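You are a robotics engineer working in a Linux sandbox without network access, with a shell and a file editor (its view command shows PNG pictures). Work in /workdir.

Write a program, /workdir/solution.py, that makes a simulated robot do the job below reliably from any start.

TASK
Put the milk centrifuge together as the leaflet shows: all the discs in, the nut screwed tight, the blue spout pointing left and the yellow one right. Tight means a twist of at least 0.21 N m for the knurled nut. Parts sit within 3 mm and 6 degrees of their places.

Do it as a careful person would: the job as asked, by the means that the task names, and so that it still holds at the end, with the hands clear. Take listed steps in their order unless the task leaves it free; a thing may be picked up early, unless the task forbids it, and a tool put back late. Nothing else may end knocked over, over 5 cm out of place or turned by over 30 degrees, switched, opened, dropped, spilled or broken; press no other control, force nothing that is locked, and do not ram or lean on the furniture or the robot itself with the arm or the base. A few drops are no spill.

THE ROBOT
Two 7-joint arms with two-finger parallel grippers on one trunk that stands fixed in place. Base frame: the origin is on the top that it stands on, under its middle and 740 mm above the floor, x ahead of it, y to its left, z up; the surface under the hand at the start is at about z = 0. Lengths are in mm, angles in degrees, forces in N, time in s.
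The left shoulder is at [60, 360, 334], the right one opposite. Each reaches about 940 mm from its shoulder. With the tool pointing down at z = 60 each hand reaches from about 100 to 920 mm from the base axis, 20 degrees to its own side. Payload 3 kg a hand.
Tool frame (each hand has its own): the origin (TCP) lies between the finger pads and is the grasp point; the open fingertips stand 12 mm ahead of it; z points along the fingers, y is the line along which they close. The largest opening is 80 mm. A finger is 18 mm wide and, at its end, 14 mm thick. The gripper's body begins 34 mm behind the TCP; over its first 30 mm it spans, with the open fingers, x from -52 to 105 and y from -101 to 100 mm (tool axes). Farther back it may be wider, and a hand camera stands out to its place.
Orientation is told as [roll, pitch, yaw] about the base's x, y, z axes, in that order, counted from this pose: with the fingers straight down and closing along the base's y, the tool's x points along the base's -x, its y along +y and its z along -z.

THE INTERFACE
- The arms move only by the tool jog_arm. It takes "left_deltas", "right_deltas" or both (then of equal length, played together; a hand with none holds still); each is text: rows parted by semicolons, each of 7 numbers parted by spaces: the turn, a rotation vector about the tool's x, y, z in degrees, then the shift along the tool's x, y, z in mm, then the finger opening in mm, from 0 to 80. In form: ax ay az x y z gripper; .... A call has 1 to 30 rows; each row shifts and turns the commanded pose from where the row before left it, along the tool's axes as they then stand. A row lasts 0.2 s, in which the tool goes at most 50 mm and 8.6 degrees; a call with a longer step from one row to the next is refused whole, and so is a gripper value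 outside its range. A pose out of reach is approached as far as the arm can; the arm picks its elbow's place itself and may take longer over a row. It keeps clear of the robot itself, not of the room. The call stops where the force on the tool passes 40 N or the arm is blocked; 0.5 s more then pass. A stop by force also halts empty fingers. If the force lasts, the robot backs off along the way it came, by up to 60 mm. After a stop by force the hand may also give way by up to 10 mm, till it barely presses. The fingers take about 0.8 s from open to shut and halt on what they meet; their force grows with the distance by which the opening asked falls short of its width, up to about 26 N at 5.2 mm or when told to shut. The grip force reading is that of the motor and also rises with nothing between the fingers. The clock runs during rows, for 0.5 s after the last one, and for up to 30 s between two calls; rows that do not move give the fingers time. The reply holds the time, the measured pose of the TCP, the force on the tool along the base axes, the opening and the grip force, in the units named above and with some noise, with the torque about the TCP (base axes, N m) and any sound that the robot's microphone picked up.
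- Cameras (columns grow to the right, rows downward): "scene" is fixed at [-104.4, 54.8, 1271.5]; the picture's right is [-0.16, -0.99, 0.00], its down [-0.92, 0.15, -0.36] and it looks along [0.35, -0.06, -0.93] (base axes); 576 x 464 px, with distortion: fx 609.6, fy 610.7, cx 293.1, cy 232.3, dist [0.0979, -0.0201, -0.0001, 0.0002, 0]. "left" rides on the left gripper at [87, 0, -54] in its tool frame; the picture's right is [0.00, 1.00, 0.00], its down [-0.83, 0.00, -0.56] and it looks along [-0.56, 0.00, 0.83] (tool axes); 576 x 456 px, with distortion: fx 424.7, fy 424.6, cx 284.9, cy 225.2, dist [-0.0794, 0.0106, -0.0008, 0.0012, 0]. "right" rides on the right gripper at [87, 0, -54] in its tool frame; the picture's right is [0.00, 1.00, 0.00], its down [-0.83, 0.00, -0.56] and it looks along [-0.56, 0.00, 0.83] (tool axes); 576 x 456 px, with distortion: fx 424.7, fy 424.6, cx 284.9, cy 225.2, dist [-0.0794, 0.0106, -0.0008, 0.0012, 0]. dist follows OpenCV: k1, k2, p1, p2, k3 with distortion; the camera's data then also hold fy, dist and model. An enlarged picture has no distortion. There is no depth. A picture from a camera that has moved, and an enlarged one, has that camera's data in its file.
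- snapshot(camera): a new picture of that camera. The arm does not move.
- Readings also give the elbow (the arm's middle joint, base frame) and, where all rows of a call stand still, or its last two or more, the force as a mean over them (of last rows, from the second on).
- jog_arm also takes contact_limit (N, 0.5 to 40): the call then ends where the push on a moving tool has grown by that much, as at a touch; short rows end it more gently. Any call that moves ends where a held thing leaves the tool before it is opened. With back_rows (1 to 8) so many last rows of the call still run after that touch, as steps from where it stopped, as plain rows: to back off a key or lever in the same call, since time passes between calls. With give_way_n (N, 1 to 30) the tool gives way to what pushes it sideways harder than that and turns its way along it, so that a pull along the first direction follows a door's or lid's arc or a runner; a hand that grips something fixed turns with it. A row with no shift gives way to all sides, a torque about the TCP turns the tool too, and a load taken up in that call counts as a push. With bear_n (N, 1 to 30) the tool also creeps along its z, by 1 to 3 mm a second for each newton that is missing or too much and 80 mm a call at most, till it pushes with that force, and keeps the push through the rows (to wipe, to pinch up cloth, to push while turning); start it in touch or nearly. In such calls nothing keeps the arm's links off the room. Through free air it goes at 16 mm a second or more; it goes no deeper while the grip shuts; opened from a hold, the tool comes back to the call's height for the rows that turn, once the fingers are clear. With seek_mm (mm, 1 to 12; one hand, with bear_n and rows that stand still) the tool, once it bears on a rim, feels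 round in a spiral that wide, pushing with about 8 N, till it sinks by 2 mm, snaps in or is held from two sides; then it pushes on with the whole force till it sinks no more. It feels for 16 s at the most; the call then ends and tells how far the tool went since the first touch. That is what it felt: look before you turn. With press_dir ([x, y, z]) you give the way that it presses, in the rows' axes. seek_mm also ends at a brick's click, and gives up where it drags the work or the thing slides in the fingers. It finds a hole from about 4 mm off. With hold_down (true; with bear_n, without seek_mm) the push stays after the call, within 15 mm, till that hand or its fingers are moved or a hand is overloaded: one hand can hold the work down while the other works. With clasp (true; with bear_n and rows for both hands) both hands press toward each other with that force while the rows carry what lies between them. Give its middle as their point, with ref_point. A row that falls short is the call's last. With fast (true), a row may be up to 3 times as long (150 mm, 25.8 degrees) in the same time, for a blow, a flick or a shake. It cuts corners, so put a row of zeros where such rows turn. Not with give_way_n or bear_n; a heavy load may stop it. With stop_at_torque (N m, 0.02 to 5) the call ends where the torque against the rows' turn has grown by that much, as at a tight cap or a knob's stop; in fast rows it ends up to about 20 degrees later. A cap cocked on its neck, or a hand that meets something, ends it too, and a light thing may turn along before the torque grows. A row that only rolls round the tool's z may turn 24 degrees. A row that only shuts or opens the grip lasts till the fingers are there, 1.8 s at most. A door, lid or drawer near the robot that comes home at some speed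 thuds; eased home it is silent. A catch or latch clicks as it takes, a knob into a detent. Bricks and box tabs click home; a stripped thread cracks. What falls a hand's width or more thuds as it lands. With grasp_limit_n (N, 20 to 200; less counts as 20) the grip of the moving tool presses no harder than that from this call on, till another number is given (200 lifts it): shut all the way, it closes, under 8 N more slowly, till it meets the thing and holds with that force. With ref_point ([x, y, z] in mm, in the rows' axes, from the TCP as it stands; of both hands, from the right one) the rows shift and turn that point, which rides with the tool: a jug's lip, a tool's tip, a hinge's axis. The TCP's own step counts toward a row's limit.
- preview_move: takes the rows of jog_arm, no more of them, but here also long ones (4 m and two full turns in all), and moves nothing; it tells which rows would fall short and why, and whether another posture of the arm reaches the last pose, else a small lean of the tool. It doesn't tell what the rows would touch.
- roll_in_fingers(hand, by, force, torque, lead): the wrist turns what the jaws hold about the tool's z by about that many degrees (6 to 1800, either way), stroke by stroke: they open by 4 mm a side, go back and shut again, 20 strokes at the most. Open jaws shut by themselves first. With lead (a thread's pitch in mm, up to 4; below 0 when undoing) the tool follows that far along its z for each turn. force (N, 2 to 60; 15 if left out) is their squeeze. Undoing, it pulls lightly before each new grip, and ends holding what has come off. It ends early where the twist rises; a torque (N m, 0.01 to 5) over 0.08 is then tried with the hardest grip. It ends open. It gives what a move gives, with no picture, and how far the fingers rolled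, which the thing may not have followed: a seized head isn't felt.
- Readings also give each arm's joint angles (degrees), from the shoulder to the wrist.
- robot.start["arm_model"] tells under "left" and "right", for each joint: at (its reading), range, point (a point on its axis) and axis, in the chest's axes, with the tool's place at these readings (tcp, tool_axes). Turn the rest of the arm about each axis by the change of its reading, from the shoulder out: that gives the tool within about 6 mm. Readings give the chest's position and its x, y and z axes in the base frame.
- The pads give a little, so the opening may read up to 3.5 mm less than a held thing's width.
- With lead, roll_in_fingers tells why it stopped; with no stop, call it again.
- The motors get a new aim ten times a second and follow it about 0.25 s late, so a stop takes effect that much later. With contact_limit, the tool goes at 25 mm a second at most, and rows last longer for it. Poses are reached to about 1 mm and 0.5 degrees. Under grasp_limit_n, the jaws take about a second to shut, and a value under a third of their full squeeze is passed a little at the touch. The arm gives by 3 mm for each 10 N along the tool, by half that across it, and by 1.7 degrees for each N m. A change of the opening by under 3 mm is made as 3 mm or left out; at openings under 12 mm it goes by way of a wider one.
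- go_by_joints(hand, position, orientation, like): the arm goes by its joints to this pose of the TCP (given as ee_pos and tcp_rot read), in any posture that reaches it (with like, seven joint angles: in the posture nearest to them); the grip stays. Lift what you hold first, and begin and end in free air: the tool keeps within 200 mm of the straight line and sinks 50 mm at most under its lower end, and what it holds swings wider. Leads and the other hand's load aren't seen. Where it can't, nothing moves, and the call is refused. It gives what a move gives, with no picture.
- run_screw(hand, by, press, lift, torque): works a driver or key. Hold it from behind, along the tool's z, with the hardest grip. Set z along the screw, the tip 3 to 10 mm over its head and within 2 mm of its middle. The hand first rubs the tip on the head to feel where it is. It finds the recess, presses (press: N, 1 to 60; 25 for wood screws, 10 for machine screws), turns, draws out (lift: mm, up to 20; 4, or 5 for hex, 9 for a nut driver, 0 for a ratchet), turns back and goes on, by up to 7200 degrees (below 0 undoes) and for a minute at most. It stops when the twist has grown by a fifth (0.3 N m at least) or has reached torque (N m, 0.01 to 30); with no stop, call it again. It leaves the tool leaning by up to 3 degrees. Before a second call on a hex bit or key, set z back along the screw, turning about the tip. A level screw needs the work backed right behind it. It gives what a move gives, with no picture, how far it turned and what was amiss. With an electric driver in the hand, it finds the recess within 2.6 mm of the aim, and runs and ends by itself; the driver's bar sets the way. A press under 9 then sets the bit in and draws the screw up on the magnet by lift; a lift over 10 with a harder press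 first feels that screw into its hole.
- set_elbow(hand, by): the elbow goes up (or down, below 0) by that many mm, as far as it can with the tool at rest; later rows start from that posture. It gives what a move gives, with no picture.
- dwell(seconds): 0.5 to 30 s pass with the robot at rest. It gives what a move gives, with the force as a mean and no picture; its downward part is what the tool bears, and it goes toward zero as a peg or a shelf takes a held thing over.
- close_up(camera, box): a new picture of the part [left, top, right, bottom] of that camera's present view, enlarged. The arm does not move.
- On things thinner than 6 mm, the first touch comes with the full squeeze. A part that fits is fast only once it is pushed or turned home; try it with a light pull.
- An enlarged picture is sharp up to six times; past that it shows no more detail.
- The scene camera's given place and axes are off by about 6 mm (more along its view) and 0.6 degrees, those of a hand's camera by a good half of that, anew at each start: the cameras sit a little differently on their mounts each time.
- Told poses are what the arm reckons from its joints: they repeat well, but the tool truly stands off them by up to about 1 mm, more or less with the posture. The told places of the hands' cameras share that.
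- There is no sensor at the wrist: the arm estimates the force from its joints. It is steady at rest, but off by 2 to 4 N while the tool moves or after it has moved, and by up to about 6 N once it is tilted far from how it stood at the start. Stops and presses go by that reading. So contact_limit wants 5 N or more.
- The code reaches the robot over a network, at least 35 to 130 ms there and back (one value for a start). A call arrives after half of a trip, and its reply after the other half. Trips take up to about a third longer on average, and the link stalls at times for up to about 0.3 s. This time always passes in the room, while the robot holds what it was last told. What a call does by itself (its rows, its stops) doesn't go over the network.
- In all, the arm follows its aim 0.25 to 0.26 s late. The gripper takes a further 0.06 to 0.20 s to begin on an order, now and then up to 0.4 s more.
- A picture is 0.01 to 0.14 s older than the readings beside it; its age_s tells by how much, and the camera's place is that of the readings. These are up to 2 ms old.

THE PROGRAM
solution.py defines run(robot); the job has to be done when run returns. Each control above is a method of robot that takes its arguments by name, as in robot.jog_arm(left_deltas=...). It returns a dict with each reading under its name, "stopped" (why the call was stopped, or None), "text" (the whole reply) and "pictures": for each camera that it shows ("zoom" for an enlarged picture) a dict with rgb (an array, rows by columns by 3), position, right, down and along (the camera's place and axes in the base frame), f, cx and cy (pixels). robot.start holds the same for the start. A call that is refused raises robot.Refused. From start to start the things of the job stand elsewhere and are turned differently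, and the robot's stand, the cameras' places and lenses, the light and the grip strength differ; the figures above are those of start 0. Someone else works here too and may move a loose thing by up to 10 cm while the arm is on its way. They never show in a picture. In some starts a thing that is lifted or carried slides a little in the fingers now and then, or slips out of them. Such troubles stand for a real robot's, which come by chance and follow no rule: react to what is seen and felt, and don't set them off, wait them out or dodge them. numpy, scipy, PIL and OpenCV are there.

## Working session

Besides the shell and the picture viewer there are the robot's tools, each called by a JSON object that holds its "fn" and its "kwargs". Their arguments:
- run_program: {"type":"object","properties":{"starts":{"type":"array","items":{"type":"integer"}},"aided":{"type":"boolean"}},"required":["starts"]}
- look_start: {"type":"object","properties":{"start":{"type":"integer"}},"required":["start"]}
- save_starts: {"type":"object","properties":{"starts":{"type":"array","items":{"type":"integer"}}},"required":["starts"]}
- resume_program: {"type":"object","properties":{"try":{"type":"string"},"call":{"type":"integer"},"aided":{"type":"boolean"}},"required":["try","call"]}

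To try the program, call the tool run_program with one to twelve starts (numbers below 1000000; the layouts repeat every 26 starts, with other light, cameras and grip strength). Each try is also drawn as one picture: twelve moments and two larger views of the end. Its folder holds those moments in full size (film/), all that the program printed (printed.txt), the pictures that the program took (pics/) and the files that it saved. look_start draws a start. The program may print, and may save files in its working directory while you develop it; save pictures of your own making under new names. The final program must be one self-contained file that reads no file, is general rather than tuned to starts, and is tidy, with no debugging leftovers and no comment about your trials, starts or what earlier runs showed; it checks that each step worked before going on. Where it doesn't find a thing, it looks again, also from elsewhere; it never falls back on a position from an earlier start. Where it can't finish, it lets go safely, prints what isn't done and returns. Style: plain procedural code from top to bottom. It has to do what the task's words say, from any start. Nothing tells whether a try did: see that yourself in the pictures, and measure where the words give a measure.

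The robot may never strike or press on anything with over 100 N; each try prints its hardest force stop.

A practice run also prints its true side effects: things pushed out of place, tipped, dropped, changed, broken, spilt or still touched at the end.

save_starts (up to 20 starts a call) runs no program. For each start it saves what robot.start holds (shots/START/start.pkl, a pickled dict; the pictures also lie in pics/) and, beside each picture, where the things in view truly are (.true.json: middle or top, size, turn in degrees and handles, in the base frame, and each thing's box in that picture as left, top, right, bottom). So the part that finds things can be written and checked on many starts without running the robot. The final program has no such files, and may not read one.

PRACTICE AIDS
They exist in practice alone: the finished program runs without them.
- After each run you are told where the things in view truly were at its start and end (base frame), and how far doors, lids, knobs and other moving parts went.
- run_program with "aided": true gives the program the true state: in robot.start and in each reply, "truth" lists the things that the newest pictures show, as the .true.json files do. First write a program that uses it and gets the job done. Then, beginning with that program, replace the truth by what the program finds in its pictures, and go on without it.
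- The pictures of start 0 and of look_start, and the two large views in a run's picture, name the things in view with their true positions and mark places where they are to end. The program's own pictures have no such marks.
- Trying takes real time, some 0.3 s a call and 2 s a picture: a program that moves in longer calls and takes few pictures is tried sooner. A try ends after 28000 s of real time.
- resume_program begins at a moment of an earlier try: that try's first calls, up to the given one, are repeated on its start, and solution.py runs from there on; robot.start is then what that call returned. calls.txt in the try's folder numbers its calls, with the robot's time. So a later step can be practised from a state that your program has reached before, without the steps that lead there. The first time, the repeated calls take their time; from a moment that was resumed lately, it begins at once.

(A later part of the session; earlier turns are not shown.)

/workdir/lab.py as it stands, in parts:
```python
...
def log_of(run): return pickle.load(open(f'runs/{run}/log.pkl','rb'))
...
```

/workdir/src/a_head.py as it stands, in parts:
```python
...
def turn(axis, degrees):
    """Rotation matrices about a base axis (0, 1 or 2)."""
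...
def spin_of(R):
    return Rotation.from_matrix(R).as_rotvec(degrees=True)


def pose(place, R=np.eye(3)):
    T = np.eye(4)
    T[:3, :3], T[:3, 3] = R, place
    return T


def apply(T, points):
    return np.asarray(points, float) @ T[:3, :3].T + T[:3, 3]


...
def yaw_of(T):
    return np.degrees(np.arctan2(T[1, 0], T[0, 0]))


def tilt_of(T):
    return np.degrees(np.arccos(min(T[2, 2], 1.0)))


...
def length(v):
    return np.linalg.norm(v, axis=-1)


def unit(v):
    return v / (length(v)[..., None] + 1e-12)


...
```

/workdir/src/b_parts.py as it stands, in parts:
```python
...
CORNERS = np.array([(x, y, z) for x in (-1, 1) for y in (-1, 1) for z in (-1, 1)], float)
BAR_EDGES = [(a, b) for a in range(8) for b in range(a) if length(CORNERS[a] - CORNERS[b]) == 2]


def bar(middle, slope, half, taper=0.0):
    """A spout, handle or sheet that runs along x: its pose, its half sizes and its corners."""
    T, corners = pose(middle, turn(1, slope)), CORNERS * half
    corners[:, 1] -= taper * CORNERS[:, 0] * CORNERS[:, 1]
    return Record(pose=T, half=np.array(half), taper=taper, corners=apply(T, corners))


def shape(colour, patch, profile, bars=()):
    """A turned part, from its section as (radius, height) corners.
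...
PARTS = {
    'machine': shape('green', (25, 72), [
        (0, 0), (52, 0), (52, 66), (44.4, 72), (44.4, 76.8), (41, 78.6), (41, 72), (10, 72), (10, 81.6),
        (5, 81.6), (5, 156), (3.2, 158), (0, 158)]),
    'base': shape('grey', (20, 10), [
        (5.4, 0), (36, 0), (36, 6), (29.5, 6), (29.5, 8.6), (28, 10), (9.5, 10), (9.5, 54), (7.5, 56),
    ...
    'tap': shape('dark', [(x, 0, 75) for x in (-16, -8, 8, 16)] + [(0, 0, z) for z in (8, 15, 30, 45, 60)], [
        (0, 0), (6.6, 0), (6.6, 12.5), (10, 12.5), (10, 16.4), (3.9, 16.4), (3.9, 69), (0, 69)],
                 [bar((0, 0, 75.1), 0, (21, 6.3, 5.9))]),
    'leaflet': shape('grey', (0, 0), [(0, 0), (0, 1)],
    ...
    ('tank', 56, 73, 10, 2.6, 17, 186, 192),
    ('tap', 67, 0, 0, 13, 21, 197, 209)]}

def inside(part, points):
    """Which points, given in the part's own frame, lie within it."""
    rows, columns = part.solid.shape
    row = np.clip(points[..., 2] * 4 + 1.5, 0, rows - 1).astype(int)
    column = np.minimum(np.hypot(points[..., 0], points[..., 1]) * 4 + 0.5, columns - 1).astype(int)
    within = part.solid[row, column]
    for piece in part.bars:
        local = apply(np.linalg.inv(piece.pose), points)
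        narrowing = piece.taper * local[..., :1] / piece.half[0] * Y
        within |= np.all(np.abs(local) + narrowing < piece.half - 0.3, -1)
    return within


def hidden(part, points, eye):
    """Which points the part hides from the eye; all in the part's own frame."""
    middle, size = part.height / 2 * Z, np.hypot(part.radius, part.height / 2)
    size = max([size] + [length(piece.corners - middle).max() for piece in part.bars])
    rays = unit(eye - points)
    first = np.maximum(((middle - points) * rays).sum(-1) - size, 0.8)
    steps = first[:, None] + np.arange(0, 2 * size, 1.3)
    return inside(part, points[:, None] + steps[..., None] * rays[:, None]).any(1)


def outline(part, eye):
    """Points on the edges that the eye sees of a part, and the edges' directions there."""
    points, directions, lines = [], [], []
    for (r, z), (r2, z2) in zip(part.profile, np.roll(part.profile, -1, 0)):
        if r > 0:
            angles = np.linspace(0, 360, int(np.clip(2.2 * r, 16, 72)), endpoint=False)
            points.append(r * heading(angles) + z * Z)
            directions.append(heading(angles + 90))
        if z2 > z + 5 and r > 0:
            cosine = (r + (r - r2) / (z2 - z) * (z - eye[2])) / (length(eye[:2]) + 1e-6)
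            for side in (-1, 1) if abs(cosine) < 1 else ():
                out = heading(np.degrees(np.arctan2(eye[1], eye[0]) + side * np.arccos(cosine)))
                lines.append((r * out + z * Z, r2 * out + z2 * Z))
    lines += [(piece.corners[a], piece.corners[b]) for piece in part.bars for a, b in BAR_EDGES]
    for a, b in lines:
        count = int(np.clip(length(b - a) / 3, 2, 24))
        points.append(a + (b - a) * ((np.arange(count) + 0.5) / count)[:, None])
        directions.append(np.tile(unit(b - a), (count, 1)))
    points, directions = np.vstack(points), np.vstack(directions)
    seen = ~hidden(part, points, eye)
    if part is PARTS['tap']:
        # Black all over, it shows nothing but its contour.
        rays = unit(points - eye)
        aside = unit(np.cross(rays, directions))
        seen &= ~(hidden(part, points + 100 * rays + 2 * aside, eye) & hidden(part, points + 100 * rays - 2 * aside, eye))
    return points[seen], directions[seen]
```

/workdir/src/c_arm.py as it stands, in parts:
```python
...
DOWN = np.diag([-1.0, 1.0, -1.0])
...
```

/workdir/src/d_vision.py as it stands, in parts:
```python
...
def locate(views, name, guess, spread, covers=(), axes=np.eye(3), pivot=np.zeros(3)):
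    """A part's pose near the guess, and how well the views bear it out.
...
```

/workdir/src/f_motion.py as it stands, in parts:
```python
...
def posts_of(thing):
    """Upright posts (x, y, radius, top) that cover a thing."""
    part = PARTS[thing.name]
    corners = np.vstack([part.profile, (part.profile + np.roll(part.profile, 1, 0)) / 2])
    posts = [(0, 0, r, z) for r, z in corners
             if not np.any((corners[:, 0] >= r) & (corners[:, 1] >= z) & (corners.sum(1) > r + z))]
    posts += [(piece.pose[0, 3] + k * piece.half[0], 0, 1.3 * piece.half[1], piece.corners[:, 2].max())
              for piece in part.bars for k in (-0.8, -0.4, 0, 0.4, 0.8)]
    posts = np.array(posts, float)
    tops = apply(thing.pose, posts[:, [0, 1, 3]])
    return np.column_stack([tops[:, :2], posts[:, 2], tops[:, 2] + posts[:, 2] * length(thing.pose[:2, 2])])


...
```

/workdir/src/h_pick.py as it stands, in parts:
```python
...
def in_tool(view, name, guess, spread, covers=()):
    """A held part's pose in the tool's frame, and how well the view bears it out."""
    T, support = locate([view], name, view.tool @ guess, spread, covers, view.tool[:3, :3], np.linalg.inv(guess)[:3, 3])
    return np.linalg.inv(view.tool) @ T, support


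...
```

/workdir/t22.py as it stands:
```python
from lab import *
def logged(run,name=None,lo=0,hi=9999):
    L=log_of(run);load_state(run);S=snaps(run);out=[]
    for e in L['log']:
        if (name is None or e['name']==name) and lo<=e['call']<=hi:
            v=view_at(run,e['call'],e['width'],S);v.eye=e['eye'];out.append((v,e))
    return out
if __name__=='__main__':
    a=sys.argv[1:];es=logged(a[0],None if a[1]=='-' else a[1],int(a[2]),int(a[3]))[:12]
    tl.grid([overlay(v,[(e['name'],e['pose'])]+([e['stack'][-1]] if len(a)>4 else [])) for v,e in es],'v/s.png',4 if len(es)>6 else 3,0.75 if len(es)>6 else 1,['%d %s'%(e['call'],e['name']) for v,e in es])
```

View /workdir/v/s.png

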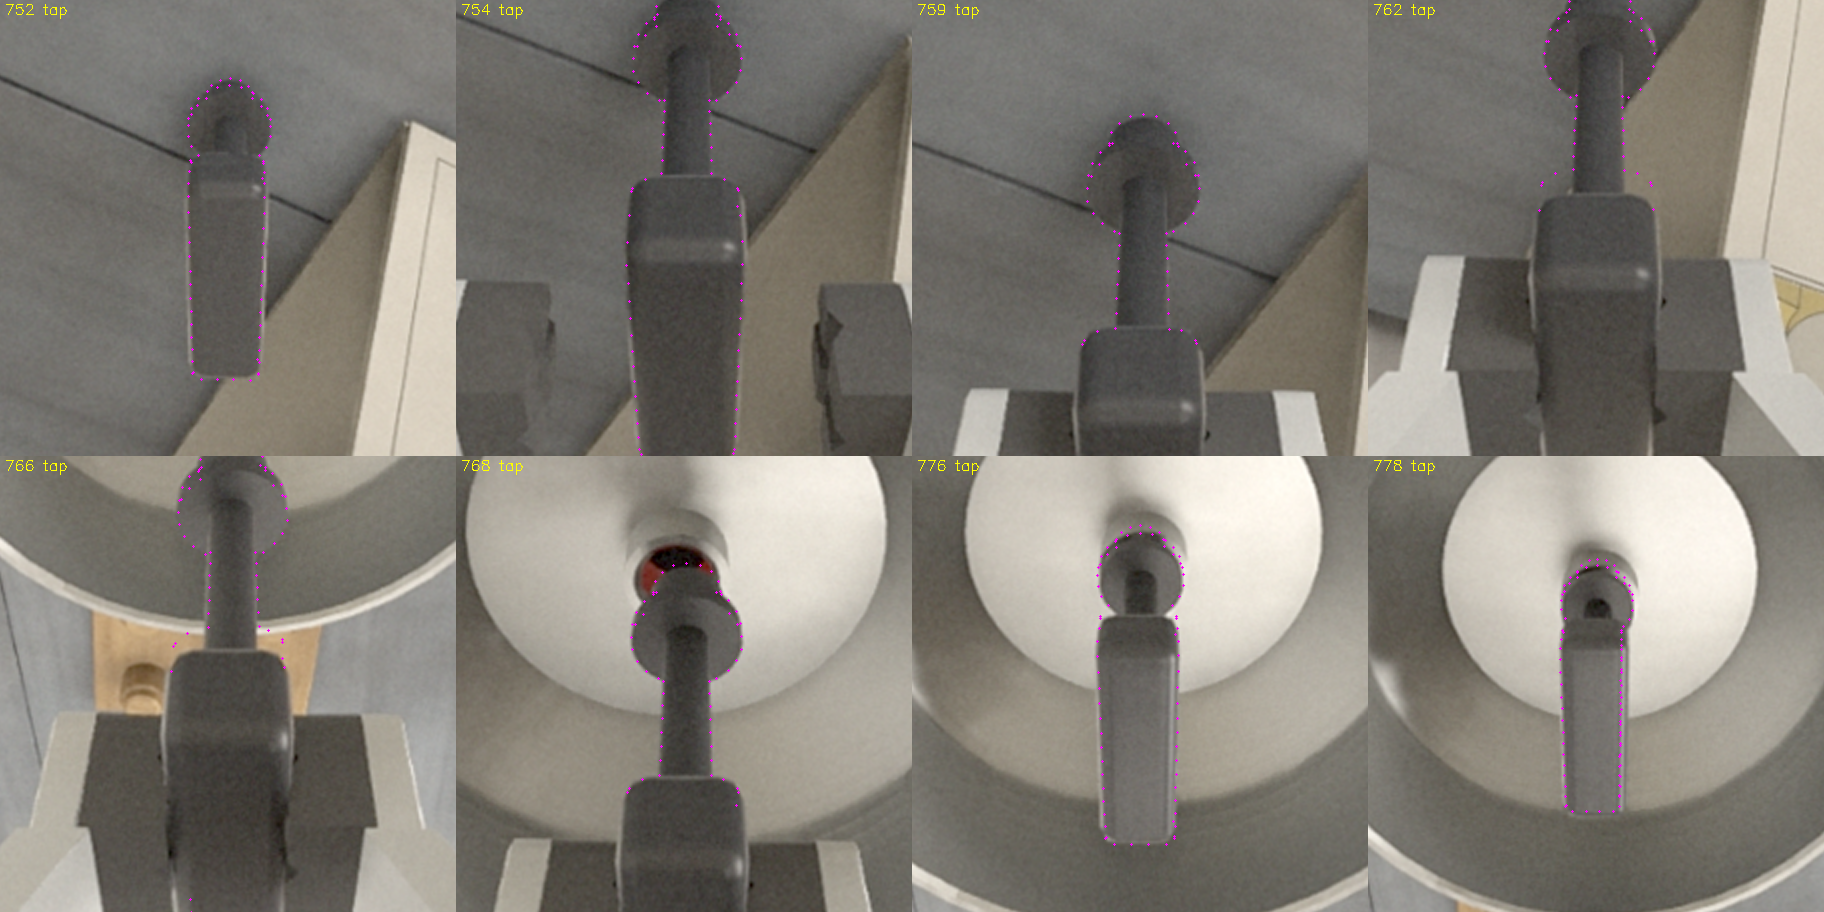

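```bash
cd /workdir && for d in runs/*/; do g=$(grep -h ' shut ' $d/notes.txt 2>/dev/null | awk '{print $4}' | sort -n | tail -1); [ -n "$g" ] && echo -n "$d $g; "; done; echo; grep -v SOUND runs/018*/notes.txt | cut -c1-170 | sed -n '25,75p'
```

```text
runs/017_start2/ 35.50; runs/018_start2/ 35.50; runs/019_start2/ 35.80; 
460|572|715 nut at 310.60 0.09 155.76 0.37 total 219.90
462|575|717 shut tq -0.040 -0.050 -0.100 F [0.5, 0.5, 0.1] w 28.60 [310.    0.6 169.7] [  50.    -2.1    5.3  149.1    0.4   32.6 -140. ]
463|578|723 STOPPED jog_arm stopped in row 10 (right hand): the torque grew by the amount asked; the commanded pose is now the measured one
463|578|723 fast stopped in row 10 (right hand): the torque grew by the amount asked; the commanded pose is now the measured one 188.20 tq 0.100 -0.080 -0.040 F [1.1, -0.
464|580|725 open tq 0.100 -0.120 -0.070 F [0.4, -0.3, 1.6] w 42.10 [309.2   0.2 168.7] [ 42.4  -2.2  13.  149.3   1.   32.3  47.8]
466|582|728 nut at 310.37 0.34 155.13 0.36 total 408.10
468|584|731 shut tq -0.130 -0.100 -0.110 F [0.4, -0.6, 0.7] w 28.60 [310.6   0.6 168.6] [  45.1   -1.9   10.2  149.     0.8   32.4 -139.9]
469|588|740 fast None 219.80 tq -0.050 0.200 -0.040 F [-4.6, 0.0, 0.9] w 28.30 [308.7   0.8 168.1] [ 37.4  -2.1  18.3 149.2   0.9  32.4  80.2]
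470|590|741 open tq 0.180 0.190 0.000 F [1.2, -1.6, 0.8] w 42.10 [308.7   0.8 168.1] [ 37.4  -2.1  18.2 149.2   1.   32.4  80.1]
472|593|744 nut at 310.72 0.33 154.19 0.34 total 627.90
474|595|746 shut tq -0.060 0.000 -0.070 F [0.1, 3.1, 1.1] w 29.00 [310.4   0.6 168.3] [  41.2   -2.    14.1  149.2    1.3   32.2 -140.6]
475|596|748 STOPPED jog_arm stopped in row 5 (right hand): the torque grew by the amount asked; the commanded pose is now the measured one
475|596|748 fast stopped in row 5 (right hand): the torque grew by the amount asked; the commanded pose is now the measured one 75.70 tq -0.110 0.040 -0.020 F [0.2, 0.9, 
476|598|750 open tq -0.070 0.020 -0.040 F [0.5, 0.9, 0.2] w 41.80 [309.8  -0.5 168. ] [ 38.6  -2.2  16.7 149.4   2.2  32.  -65.6]
478|600|752 nut at 310.48 0.33 153.93 0.40 total 703.60
480|602|754 shut tq 0.060 0.030 -0.150 F [-0.2, -0.9, -0.9] w 28.40 [310.6   0.6 167.4] [  40.1   -2.    15.2  149.3    1.4   31.8 -140.5]
481|604|758 STOPPED jog_arm stopped in row 5 (right hand): the torque grew by the amount asked; the commanded pose is now the measured one
481|604|758 fast stopped in row 5 (right hand): the torque grew by the amount asked; the commanded pose is now the measured one 67.40 tq 0.080 0.150 -0.040 F [1.6, -1.1, 
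482|605|760 open tq 0.110 0.080 -0.020 F [1.2, -0.6, 0.6] w 42.30 [309.7  -0.5 167.1] [ 37.8  -2.1  17.5 149.5   1.3  31.8 -72.7]
484|606|761 nut at 310.81 0.55 153.55 0.37 total 771.00
486|609|764 shut tq -0.020 0.000 -0.040 F [0.5, 1.2, 2.1] w 28.40 [310.5   0.7 167.7] [  39.1   -1.8   16.2  148.9    1.5   32.7 -140.6]
487|612|768 fast None 220.00 tq -0.010 0.040 -0.130 F [-0.9, 0.9, 0.9] w 28.30 [308.7   0.7 166.8] [ 33.   -1.9  22.6 149.1   1.3  32.5  79.8]
488|613|770 open tq -0.020 0.080 -0.130 F [1.5, 0.3, 0.9] w 42.10 [309.8   0.4 167.8] [ 33.   -2.   22.5 149.1   1.7  32.5  79.3]
490|616|773 nut at 310.66 0.60 152.57 0.34 total 991.00
492|618|775 shut tq -0.240 0.010 -0.030 F [0.5, 1.4, 1.0] w 29.00 [310.3   0.5 166.9] [  36.9   -1.9   18.5  149.1    1.4   32.2 -140.7]
493|621|780 fast None 220.20 tq 0.140 0.070 -0.090 F [-1.8, 0.2, 1.4] w 28.80 [308.8   0.5 166.2] [ 30.9  -1.9  24.6 149.2   1.8  32.2  79.4]
494|622|781 open tq 0.030 0.070 -0.100 F [1.7, 0.4, 1.8] w 41.80 [310.    0.3 166.1] [ 30.9  -1.9  24.5 149.4   2.4  31.6  78.8]
496|625|784 nut at 310.55 0.28 151.80 0.38 total 1211.20
498|628|787 shut tq -0.030 -0.090 -0.070 F [0.2, -0.3, -0.2] w 28.80 [309.3   0.3 165.9] [  35.2   -2.    20.2  149.7    1.6   31.2 -140.7]
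499|629|789 STOPPED jog_arm stopped in row 4 (right hand): the torque grew by the amount asked; the commanded pose is now the measured one
499|629|789 fast stopped in row 4 (right hand): the torque grew by the amount asked; the commanded pose is now the measured one 43.60 tq 0.030 0.060 -0.130 F [1.6, -0.4, 
500|630|790 open tq -0.010 0.050 -0.140 F [1.5, -0.2, 0.7] w 41.80 [309.4   0.4 165.7] [ 34.   -1.9  21.5 149.5   1.6  31.6 -97.1]
502|631|792 nut at 310.53 0.30 151.43 0.37 total 1254.80
504|633|795 shut tq 0.010 0.010 -0.170 F [1.8, 0.3, 0.5] w 28.40 [309.7   0.4 165.6] [  34.9   -1.8   20.5  149.5    2.2   31.4 -141.2]
505|634|797 STOPPED jog_arm stopped in row 3 (right hand): the torque grew by the amount asked; the commanded pose is now the measured one
505|634|797 fast stopped in row 3 (right hand): the torque grew by the amount asked; the commanded pose is now the measured one 27.30 tq -0.020 -0.040 -0.060 F [0.8, 0.1,
506|636|798 open tq 0.020 0.010 -0.080 F [0.8, 0.5, 1.0] w 42.10 [309.6   0.2 165.5] [  34.1   -1.8   21.3  149.4    2.    31.7 -113.4]
508|637|800 nut at 310.66 0.25 151.30 0.37 total 1282.10
510|639|802 shut tq -0.050 -0.120 -0.060 F [0.5, 0.7, 1.3] w 28.30 [310.3   0.4 165.2] [  34.6   -1.7   20.8  149.3    1.6   31.6 -140.8]
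511|643|810 fast None 220.00 tq 0.080 0.000 -0.110 F [-4.5, 1.2, 0.1] w 28.30 [308.5   0.6 164.4] [ 29.4  -1.6  26.2 149.2   1.8  31.9  79.2]
512|645|812 open tq 0.080 -0.020 -0.110 F [0.4, -0.2, 0.4] w 42.10 [308.5   0.6 164.4] [ 29.4  -1.6  26.2 149.2   1.8  31.9  79.4]
514|647|814 nut at 310.75 0.34 150.41 0.39 total 1502.10
516|650|817 shut tq 0.000 -0.030 -0.070 F [0.3, 0.4, 1.8] w 29.00 [310.1   0.6 163.9] [  33.6   -1.5   21.8  149.4    1.2   31.2 -140.3]
517|652|822 STOPPED jog_arm stopped in row 7 (right hand): the torque grew by the amount asked; the commanded pose is now the measured one
517|652|822 fast stopped in row 7 (right hand): the torque grew by the amount asked; the commanded pose is now the measured one 117.40 tq -0.140 0.110 0.000 F [1.5, 0.8, 
518|653|823 open tq -0.110 0.130 0.000 F [1.7, 1.2, 1.0] w 41.90 [309.6  -0.5 163.4] [ 31.1  -1.5  24.4 149.4   0.9  31.6 -22.6]
520|655|825 nut at 310.68 0.22 149.91 0.37 total 1619.50
522|658|829 shut tq -0.040 0.140 -0.050 F [2.0, -1.8, 1.8] w 28.80 [309.7   0.3 163.2] [  33.1   -1.3   22.3  149.2    1.6   31.7 -140.5]
523|659|833   slow None 20.00 tq -0.100 0.070 -0.050 F [1.8, -0.1, 0.3] w 28.80 [309.7   0.2 163.1] [  32.7   -1.3   22.7  149.3    1.5   31.5 -120.5]
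524|661|837   slow None 39.80 tq -0.200 0.190 0.020 F [2.4, 1.1, -0.7] w 28.80 [309.6   0.1 163. ] [  32.3   -1.4   23.1  149.4    1.2   31.2 -100.4]
525|662|841   slow None 60.10 tq -0.050 0.060 -0.120 F [0.9, 0.3, 1.3] w 28.60 [309.6   0.  163. ] [ 31.9  -1.4  23.5 149.4   1.5  31.3 -80.3]
```

```bash
cd /workdir && python3 - <<'E'
import re
p='src/b_parts.py';s=open(p).read()
s=s.replace('''def bar(middle, slope, half, taper=0.0):
    """A spout, handle or sheet that runs along x: its pose, its half sizes and its corners."""
    T, corners = pose(middle, turn(1, slope)), CORNERS * half
    corners[:, 1] -= taper * CORNERS[:, 0] * CORNERS[:, 1]
    return Record(pose=T, half=np.array(half), taper=taper, corners=apply(T, corners))
''','''def bar(middle, slope, half, taper=0.0, coat=0.0):
    """A spout, handle or sheet that runs along x: a box, with a coat that rounds it off."""
    T, corners = pose(middle, turn(1, slope)), CORNERS * half
    corners[:, 1] -= taper * CORNERS[:, 0] * CORNERS[:, 1]
    return Record(pose=T, half=np.array(half), taper=taper, coat=coat, corners=apply(T, corners))
''')
s=s.replace("[bar((0, 0, 75.1), 0, (21, 6.3, 5.9))]),","[bar((0, 0, 75), 0, (19, 4, 4), coat=3)]),")
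s=s.replace('''        narrowing = piece.taper * local[..., :1] / piece.half[0] * Y
        within |= np.all(np.abs(local) + narrowing < piece.half - 0.3, -1)
''','''        beyond = np.abs(local) + piece.taper * local[..., :1] / piece.half[0] * Y - piece.half
        within |= length(np.maximum(beyond, 0)) + np.minimum(beyond.max(-1), 0) < piece.coat - 0.3
''')
s=s.replace('''    size = max([size] + [length(piece.corners - middle).max() for piece in part.bars])''','''    size = max([size] + [length(piece.corners - middle).max() + piece.coat for piece in part.bars])''')
s=s.replace('''    lines += [(piece.corners[a], piece.corners[b]) for piece in part.bars for a, b in BAR_EDGES]
''','''    for piece in part.bars:
        for a, b in piece.corners[BAR_EDGES]:
            aside = unit(np.cross(a - eye, b - a))
            aside *= piece.coat * np.sign(aside @ (a - piece.pose[:3, 3]))
            lines.append((a + aside, b + aside))
''')
s=s.replace("BAR_EDGES = [(a, b) for a in range(8) for b in range(a) if length(CORNERS[a] - CORNERS[b]) == 2]","BAR_EDGES = np.array([(a, b) for a in range(8) for b in range(a) if length(CORNERS[a] - CORNERS[b]) == 2])")
open(p,'w').write(s)
p='src/f_motion.py';s=open(p).read()
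s=s.replace('''    posts += [(piece.pose[0, 3] + k * piece.half[0], 0, 1.3 * piece.half[1], piece.corners[:, 2].max())
              for piece in part.bars for k in (-0.8, -0.4, 0, 0.4, 0.8)]''','''    posts += [(piece.pose[0, 3] + k * piece.half[0], 0, 1.3 * piece.half[1] + piece.coat,
               piece.corners[:, 2].max() + piece.coat) for piece in part.bars for k in (-0.8, -0.4, 0, 0.4, 0.8)]''')
open(p,'w').write(s)
E
cat > t29.py <<'E'
from t22 import *
es=logged('019_start2','tap',750,780)
vs={e['call']:v for v,e in es};E={e['call']:e for v,e in es}
base=E[759]['pose']
def model(rp=6.6,z0=12.5,z1=16.4,rc=10,rr=3.9,coat=3,hx=22,hy=7,hz=7,zc=75):
    PARTS['tap']=shape('dark',[(0,0,8)],[(0,0),(rp,0),(rp,z0),(rc,z0),(rc,z1),(rr,z1),(rr,69),(0,69)],[bar((0,0,zc),0,(hx-coat,hy-coat,hz-coat),coat=coat)])
def score(show=False):
    T,s=locate([vs[752],vs[754]],'tap',pose([*base[:2,3],0],base[:3,:3]),(1,1,0,0,0,1))
    T2,s2=locate([vs[759]],'tap',T,(1,1,0.2,0.2,0.2,1.5))
    g=np.linalg.inv(vs[759].tool)@T2;out=[s,s2]
    for c in (762,766,768):
        a,sa=in_tool(vs[c],'tap',g,(.1,.1,.1,.1,.1,0));out.append(sa)
        if show:
            b,sb=in_tool(vs[c],'tap',g,(2,.7,3,1.5,4,2));print(c,round(sa,2),round(sb,2),(b-g)[:3,3],spin_of((b@np.linalg.inv(g))[:3,:3]))
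    if show: print(T[:3,3],T2[:3,3],g[:3,3])
    return np.round(out,2).tolist(),round(float(np.mean(out)),3)
if __name__=='__main__':
    print(score(True))
    for k,vals in dict(rp=(6.2,7,7.3),z0=(11,12,13),z1=(15,16,17),rc=(9.7,10.3),rr=(3.7,4,4.2),coat=(2,2.5,3.5,4),hy=(6.7,7.3),hz=(6,6.5,7.5)).items():
        for v in vals:
            model(**{k:v});print(k,v,score())
E
python3 t29.py
```

```text
762 0.29 0.42 [-2.5  0.1  3.4] [-0.2 -1.9 -2.9]
766 0.21 0.38 [-2.6  0.2  3.3] [-0.9 -2.5 -0.9]
768 0.41 0.52 [-2.1  0.1  3.3] [-0.1 -0.9 -0.3]
[ 628.9 -293.9    0. ] [ 629.  -294.1   -0.1] [ 0.1 -0.6 78.8]
([0.27, 0.25, 0.29, 0.21, 0.41], 0.286)
rp 6.2 ([0.3, 0.3, 0.36, 0.23, 0.38], 0.314)
rp 7 ([0.26, 0.24, 0.33, 0.19, 0.39], 0.282)
rp 7.3 ([0.26, 0.25, 0.28, 0.22, 0.38], 0.278)
z0 11 ([0.3, 0.33, 0.4, 0.31, 0.46], 0.359)
z0 12 ([0.29, 0.28, 0.32, 0.24, 0.39], 0.304)
z0 13 ([0.27, 0.26, 0.34, 0.2, 0.42], 0.3)
z1 15 ([0.3, 0.35, 0.4, 0.3, 0.49], 0.369)
z1 16 ([0.29, 0.28, 0.32, 0.21, 0.45], 0.311)
z1 17 ([0.28, 0.25, 0.29, 0.23, 0.36], 0.28)
rc 9.7 ([0.26, 0.28, 0.32, 0.21, 0.51], 0.319)
rc 10.3 ([0.28, 0.26, 0.33, 0.26, 0.35], 0.298)
rr 3.7 ([0.29, 0.33, 0.35, 0.23, 0.44], 0.33)
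rr 4 ([0.26, 0.22, 0.25, 0.21, 0.34], 0.257)
rr 4.2 ([0.25, 0.21, 0.23, 0.23, 0.26], 0.237)
coat 2 ([0.26, 0.3, 0.34, 0.24, 0.39], 0.306)
coat 2.5 ([0.27, 0.25, 0.3, 0.22, 0.41], 0.291)
coat 3.5 ([0.28, 0.25, 0.29, 0.2, 0.42], 0.287)
coat 4 ([0.31, 0.25, 0.29, 0.2, 0.42], 0.294)
hy 6.7 ([0.3, 0.25, 0.31, 0.21, 0.42], 0.298)
hy 7.3 ([0.22, 0.25, 0.29, 0.2, 0.42], 0.275)
hz 6 ([0.31, 0.25, 0.29, 0.2, 0.42], 0.294)
hz 6.5 ([0.28, 0.25, 0.29, 0.2, 0.42], 0.287)
hz 7.5 ([0.29, 0.26, 0.3, 0.2, 0.43], 0.297)
```

```bash
cd /workdir && cat > t30.py <<'E'
from t29 import *
P=dict(rp=6.6,z0=10,z1=14,rc=10,rr=3.7,coat=3,hx=22,hy=7,hz=7,zc=75)
model(**P);best=score(True)[1];print(best)
for rnd in range(2):
  for k,st in dict(z0=.6,z1=.5,rr=.2,rc=.2,rp=.4,hy=.3,hx=.4,hz=.5,coat=.7).items():
    for d in (st,-st):
        Q=dict(P);Q[k]=round(P[k]+d,2);model(**Q);s=score()[1]
        if s>best+0.003: best,P=s,Q;break
  print(P,best)
model(**P);print(score(True))
E
python3 t30.py
```

```text
762 0.45 0.48 [ 1.5  0.2 -1.8] [-0.1  1.9 -0. ]
766 0.3 0.33 [ 0.8  0.1 -0.7] [ 0.   2.3 -0. ]
768 0.51 0.52 [ 0.1  0.1 -0.3] [-0.   0.2 -0. ]
[ 629.3 -293.6    0. ] [ 629.6 -293.7    0.1] [-0.6 -0.5 78.6]
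0.397
{'rp': 6.6, 'z0': 10.6, 'z1': 14.5, 'rc': 10, 'rr': 3.7, 'coat': 3, 'hx': 22.4, 'hy': 7, 'hz': 7, 'zc': 75} 0.456
{'rp': 6.6, 'z0': 10.6, 'z1': 14.5, 'rc': 10, 'rr': 3.7, 'coat': 3, 'hx': 22.4, 'hy': 7, 'hz': 7, 'zc': 75} 0.456
762 0.54 0.51 [ 0.6  0.2 -0.8] [-0.1  0.7  0. ]
766 0.37 0.35 [-0.   0.1  0.1] [ 0.1  1.2 -0. ]
768 0.56 0.54 [-0.1  0.1  0.1] [ 0.1  0.1 -0. ]
[ 629.3 -293.6    0. ] [ 629.4 -293.8    0. ] [-0.4 -0.5 78.7]
([0.34, 0.48, 0.54, 0.37, 0.56], 0.456)
```

```bash
cd /workdir && python3 - <<'E'
p='src/b_parts.py';s=open(p).read()
s=s.replace("(0, 0), (6.6, 0), (6.6, 12.5), (10, 12.5), (10, 16.4), (3.9, 16.4), (3.9, 69), (0, 69)],","(0, 0), (6.6, 0), (6.6, 10.5), (10, 10.5), (10, 14.4), (3.7, 14.4), (3.7, 69), (0, 69)],")
s=s.replace("(19, 4, 4), coat=3)","(19.3, 4, 4), coat=3)")
s=s.replace("('tap', 67, 0, 0, 13, 21, 197, 209)","('tap', 67, 0, 0, 14, 20, 199, 209)")
open(p,'w').write(s)
E
cat > t31.py <<'E'
from t22 import *
es=logged('019_start2','tap',770,780)
for v,e in es:
    st=e['stack'];tank=st[-1][1];covers=[(PARTS[n],T) for n,T in st[:1]+st[-3:]]
    seat=pose([*tank[:2,3],199],turn(2,yaw_of(e['pose'])))
    print(tank[:3,3],st[0][1][:3,3])
    for k in range(3):
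      for spread in ((2,2,3,2,2,3),(1.5,1.5,0.2,0,0,3)):
        T,s=locate([v],'tap',seat,spread,covers);print(e['call'],(T-seat)[:3,3],round(tilt_of(T),1),round(s,2))
    print('tank',locate([v],'tank',tank,(1,1,.2,0,0,0),[(PARTS['tap'],T)])[0][:3,3])
E
python3 t31.py
```

```text
[309.5   2.  186. ] [309.4   0.3   0. ]
776 [ 1.7  0.7 -4.2] 0.2 0.52
776 [ 1.9 -3.  -0.1] 0.0 0.36
776 [ 1.7  0.7 -4.2] 0.2 0.52
776 [ 1.8 -3.1 -0.1] 0.0 0.37
776 [ 1.7  0.7 -4.2] 0.2 0.52
776 [ 1.9 -3.  -0.1] 0.0 0.36
tank [310.4  -0.3 186. ]
[309.5   2.  186. ] [309.4   0.3   0. ]
778 [ 1.8 -2.4 -2.9] 1.5 0.56
778 [ 1.7 -2.9 -0.1] 0.0 0.48
778 [ 1.8 -2.4 -2.9] 1.5 0.56
778 [ 1.7 -2.9 -0.1] 0.0 0.48
778 [ 1.8 -2.4 -2.9] 1.5 0.56
778 [ 1.7 -2.9 -0.1] 0.0 0.48
tank [310.5  -0.4 186.2]
```

```bash
cd /workdir && python3 t22.py 019_start2 tank 715 750 && grep -h "gripped" runs/017_start2/notes.txt runs/019_start2/notes.txt | cut -c1-140
```

```text
53|100 gripped [ 0.5 -0.9 47.2] [-0.  -0.9 -0.4] 0.53 free [-0.1  0.   0.2] [ 0.   0.1 -0. ] 0.54
86|138 gripped [-10.1  31.9  13.1] [ 0.6 -0.5  0.4] 0.40 free [ 0.2 -0.3 -0.3] [-1.3  0.7 -0. ] 0.48
117|172 gripped [-0.5 -0.9 37.9] [-0.1 -0.2 -0.2] 0.49 free [-0.1  0.   0.4] [-0.1  0.4 -0. ] 0.51
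152|215 gripped [-0.  -1.2 10.6] [-0.   0.  -0.3] 0.39 free [-0.2  0.   0.2] [-0.   0.1 -0. ] 0.41
180|248 gripped [-0.6 -1.3 11.8] [-0.5 -0.  -0.4] 0.42 free [-0.3  0.   0.2] [-0.1 -0.1  0. ] 0.45
210|283 gripped [-1.  -1.2 11.4] [ 0.5  0.7 -0.3] 0.45 free [-0.1  0.   0.1] [-0.1  0.   0. ] 0.47
240|316 gripped [-0.8 -1.2 11.1] [ 0.4 -0.3 -0.3] 0.50 free [-0.1 -0.   0.1] [-0.   0.1 -0. ] 0.50
270|349 gripped [-0.8 -1.2 11.8] [ 0.3 -0.  -0.4] 0.48 free [-0.1  0.   0.1] [-0.   0.1  0. ] 0.49
300|382 gripped [-1.  -1.2 11.3] [ 0.3  0.5 -0.3] 0.48 free [-0.1  0.   0.1] [-0.1  0.1 -0. ] 0.49
332|423 gripped [-7.8 -1.  10.5] [-0.4 -1.5  0.1] 0.51 free [ 0.1  0.  -0.1] [-0.4  0.1 -0. ] 0.53
374|473 gripped [-14.9  -1.3  25.1] [ 0.3  0.5 -0.3] 0.57 free [-0.3 -0.   0.2] [-0.  -0.1 -0. ] 0.58
408|510 gripped [-0.3 -1.  54.9] [ 0.3 -1.2 -0.1] 0.62 free [-0.1  0.   0. ] [-0.  -0.1 -0. ] 0.62
438|547 gripped [ 0.4 -1.3 14.7] [ 0.3 -1.2 -0.1] 0.41 free [-0.7 -0.   0.5] [ 0.1 -0.2 -0. ] 0.41
440|548|17 gripped [ 0.9 -0.3 13.9] [ 0.3 -0.4 -0.1] 0.42 free [-0.2 -0.1  0.2] [ 0.3  0.1 -0. ] 0.44
559|735|531 gripped [-83.1  -0.3  27.6] [ 0.6  0.7 -0.1] 0.59 free [-0.5 -0.1  1.4] [0.1 0.5 0. ] 0.59
592|772|579 gripped [84.2 -0.3 26.6] [-0.3 -0.1  0.7] 0.37 free [-0.2  0.2 -0. ] [0.5 0.6 0.3] 0.41
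615|804|612 gripped [ -0.  -46.5  35.1] [ 0.1  0.7 -0.1] 0.48 free [ 0.1  0.  -0. ] [-0.  0.  0.] 0.48
647|843|663 gripped [-0.7 46.2 38.6] [1.3 0.9 0.4] 0.45 free [ 0.1 -0.1 -0.1] [ 0. -0.  0.] 0.46
666|863|690 gripped [ -0.4 -46.8  39.2] [0.9 0.3 0.1] 0.43 free [ 0.1  0.  -0.2] [ 0. -0.  0.] 0.44
698|899|737 gripped [-0.  -0.2 19.4] [-0.5  0.1 -0.3] 0.52 free [-0.1  0.   0.1] [-0.  0. -0.] 0.53
730|934|780 gripped [  1.5 -62.8  79. ] [-0.7  2.2  0.2] 0.26 free [ 0.6  0.  -0.7] [ 1.6 -0.1 -0. ] 0.45
759|967|831 gripped [ 0.3 -0.6 78.9] [ 0.4 -0.2 -0.1] 0.25 free [-0.2 -0.1  0.8] [ 0.1  0.3 -0.1] 0.29
```

View /workdir/v/s.png

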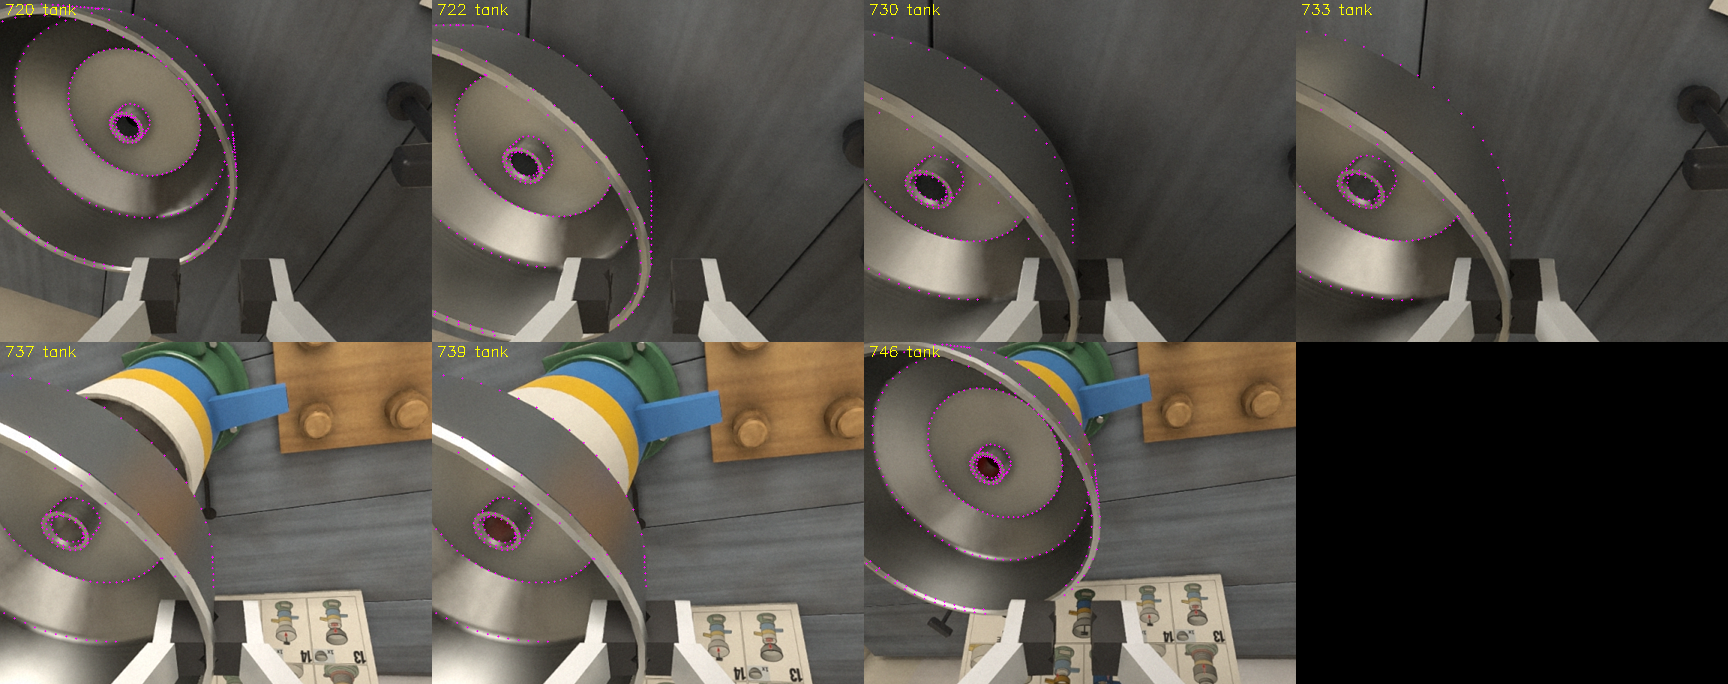

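```bash
cd /workdir && cat > t32.py <<'E'
from lab import *
for e in log_of('019_start2')['log']:
    if e['name']=='tank':
        g=np.linalg.inv(e['tool'])@e['pose'];print(e['call'],g[:3,3],np.degrees(np.arcsin(g[:2,2])),'tool tilt',round(tilt_of(e['tool']@pose(0*Z,DOWN)),1),'tank tilt',round(tilt_of(e['pose']),1))
E
python3 t32.py
```

```text
720 [  0.5 -49.4 143.6] [-0.2 -9.9] tool tilt 10.0 tank tilt 0.0
722 [  0.4 -57.7 100.4] [ -0.  -10.3] tool tilt 10.3 tank tilt 0.0
730 [  1.5 -62.8  79. ] [ 0.2 -9.4] tool tilt 9.6 tank tilt 0.2
733 [  2.9 -62.3  77.5] [ 0.  -7.6] tool tilt 9.5 tank tilt 1.9
737 [  2.1 -62.8  78.5] [ 0.2 -7.6] tool tilt 9.3 tank tilt 1.7
739 [  2.1 -62.8  78.5] [ 0.1 -7.6] tool tilt 9.3 tank tilt 1.7
746 [  2.1 -51.  141.8] [ 0.2 -9.2] tool tilt 9.2 tank tilt 0.1
```

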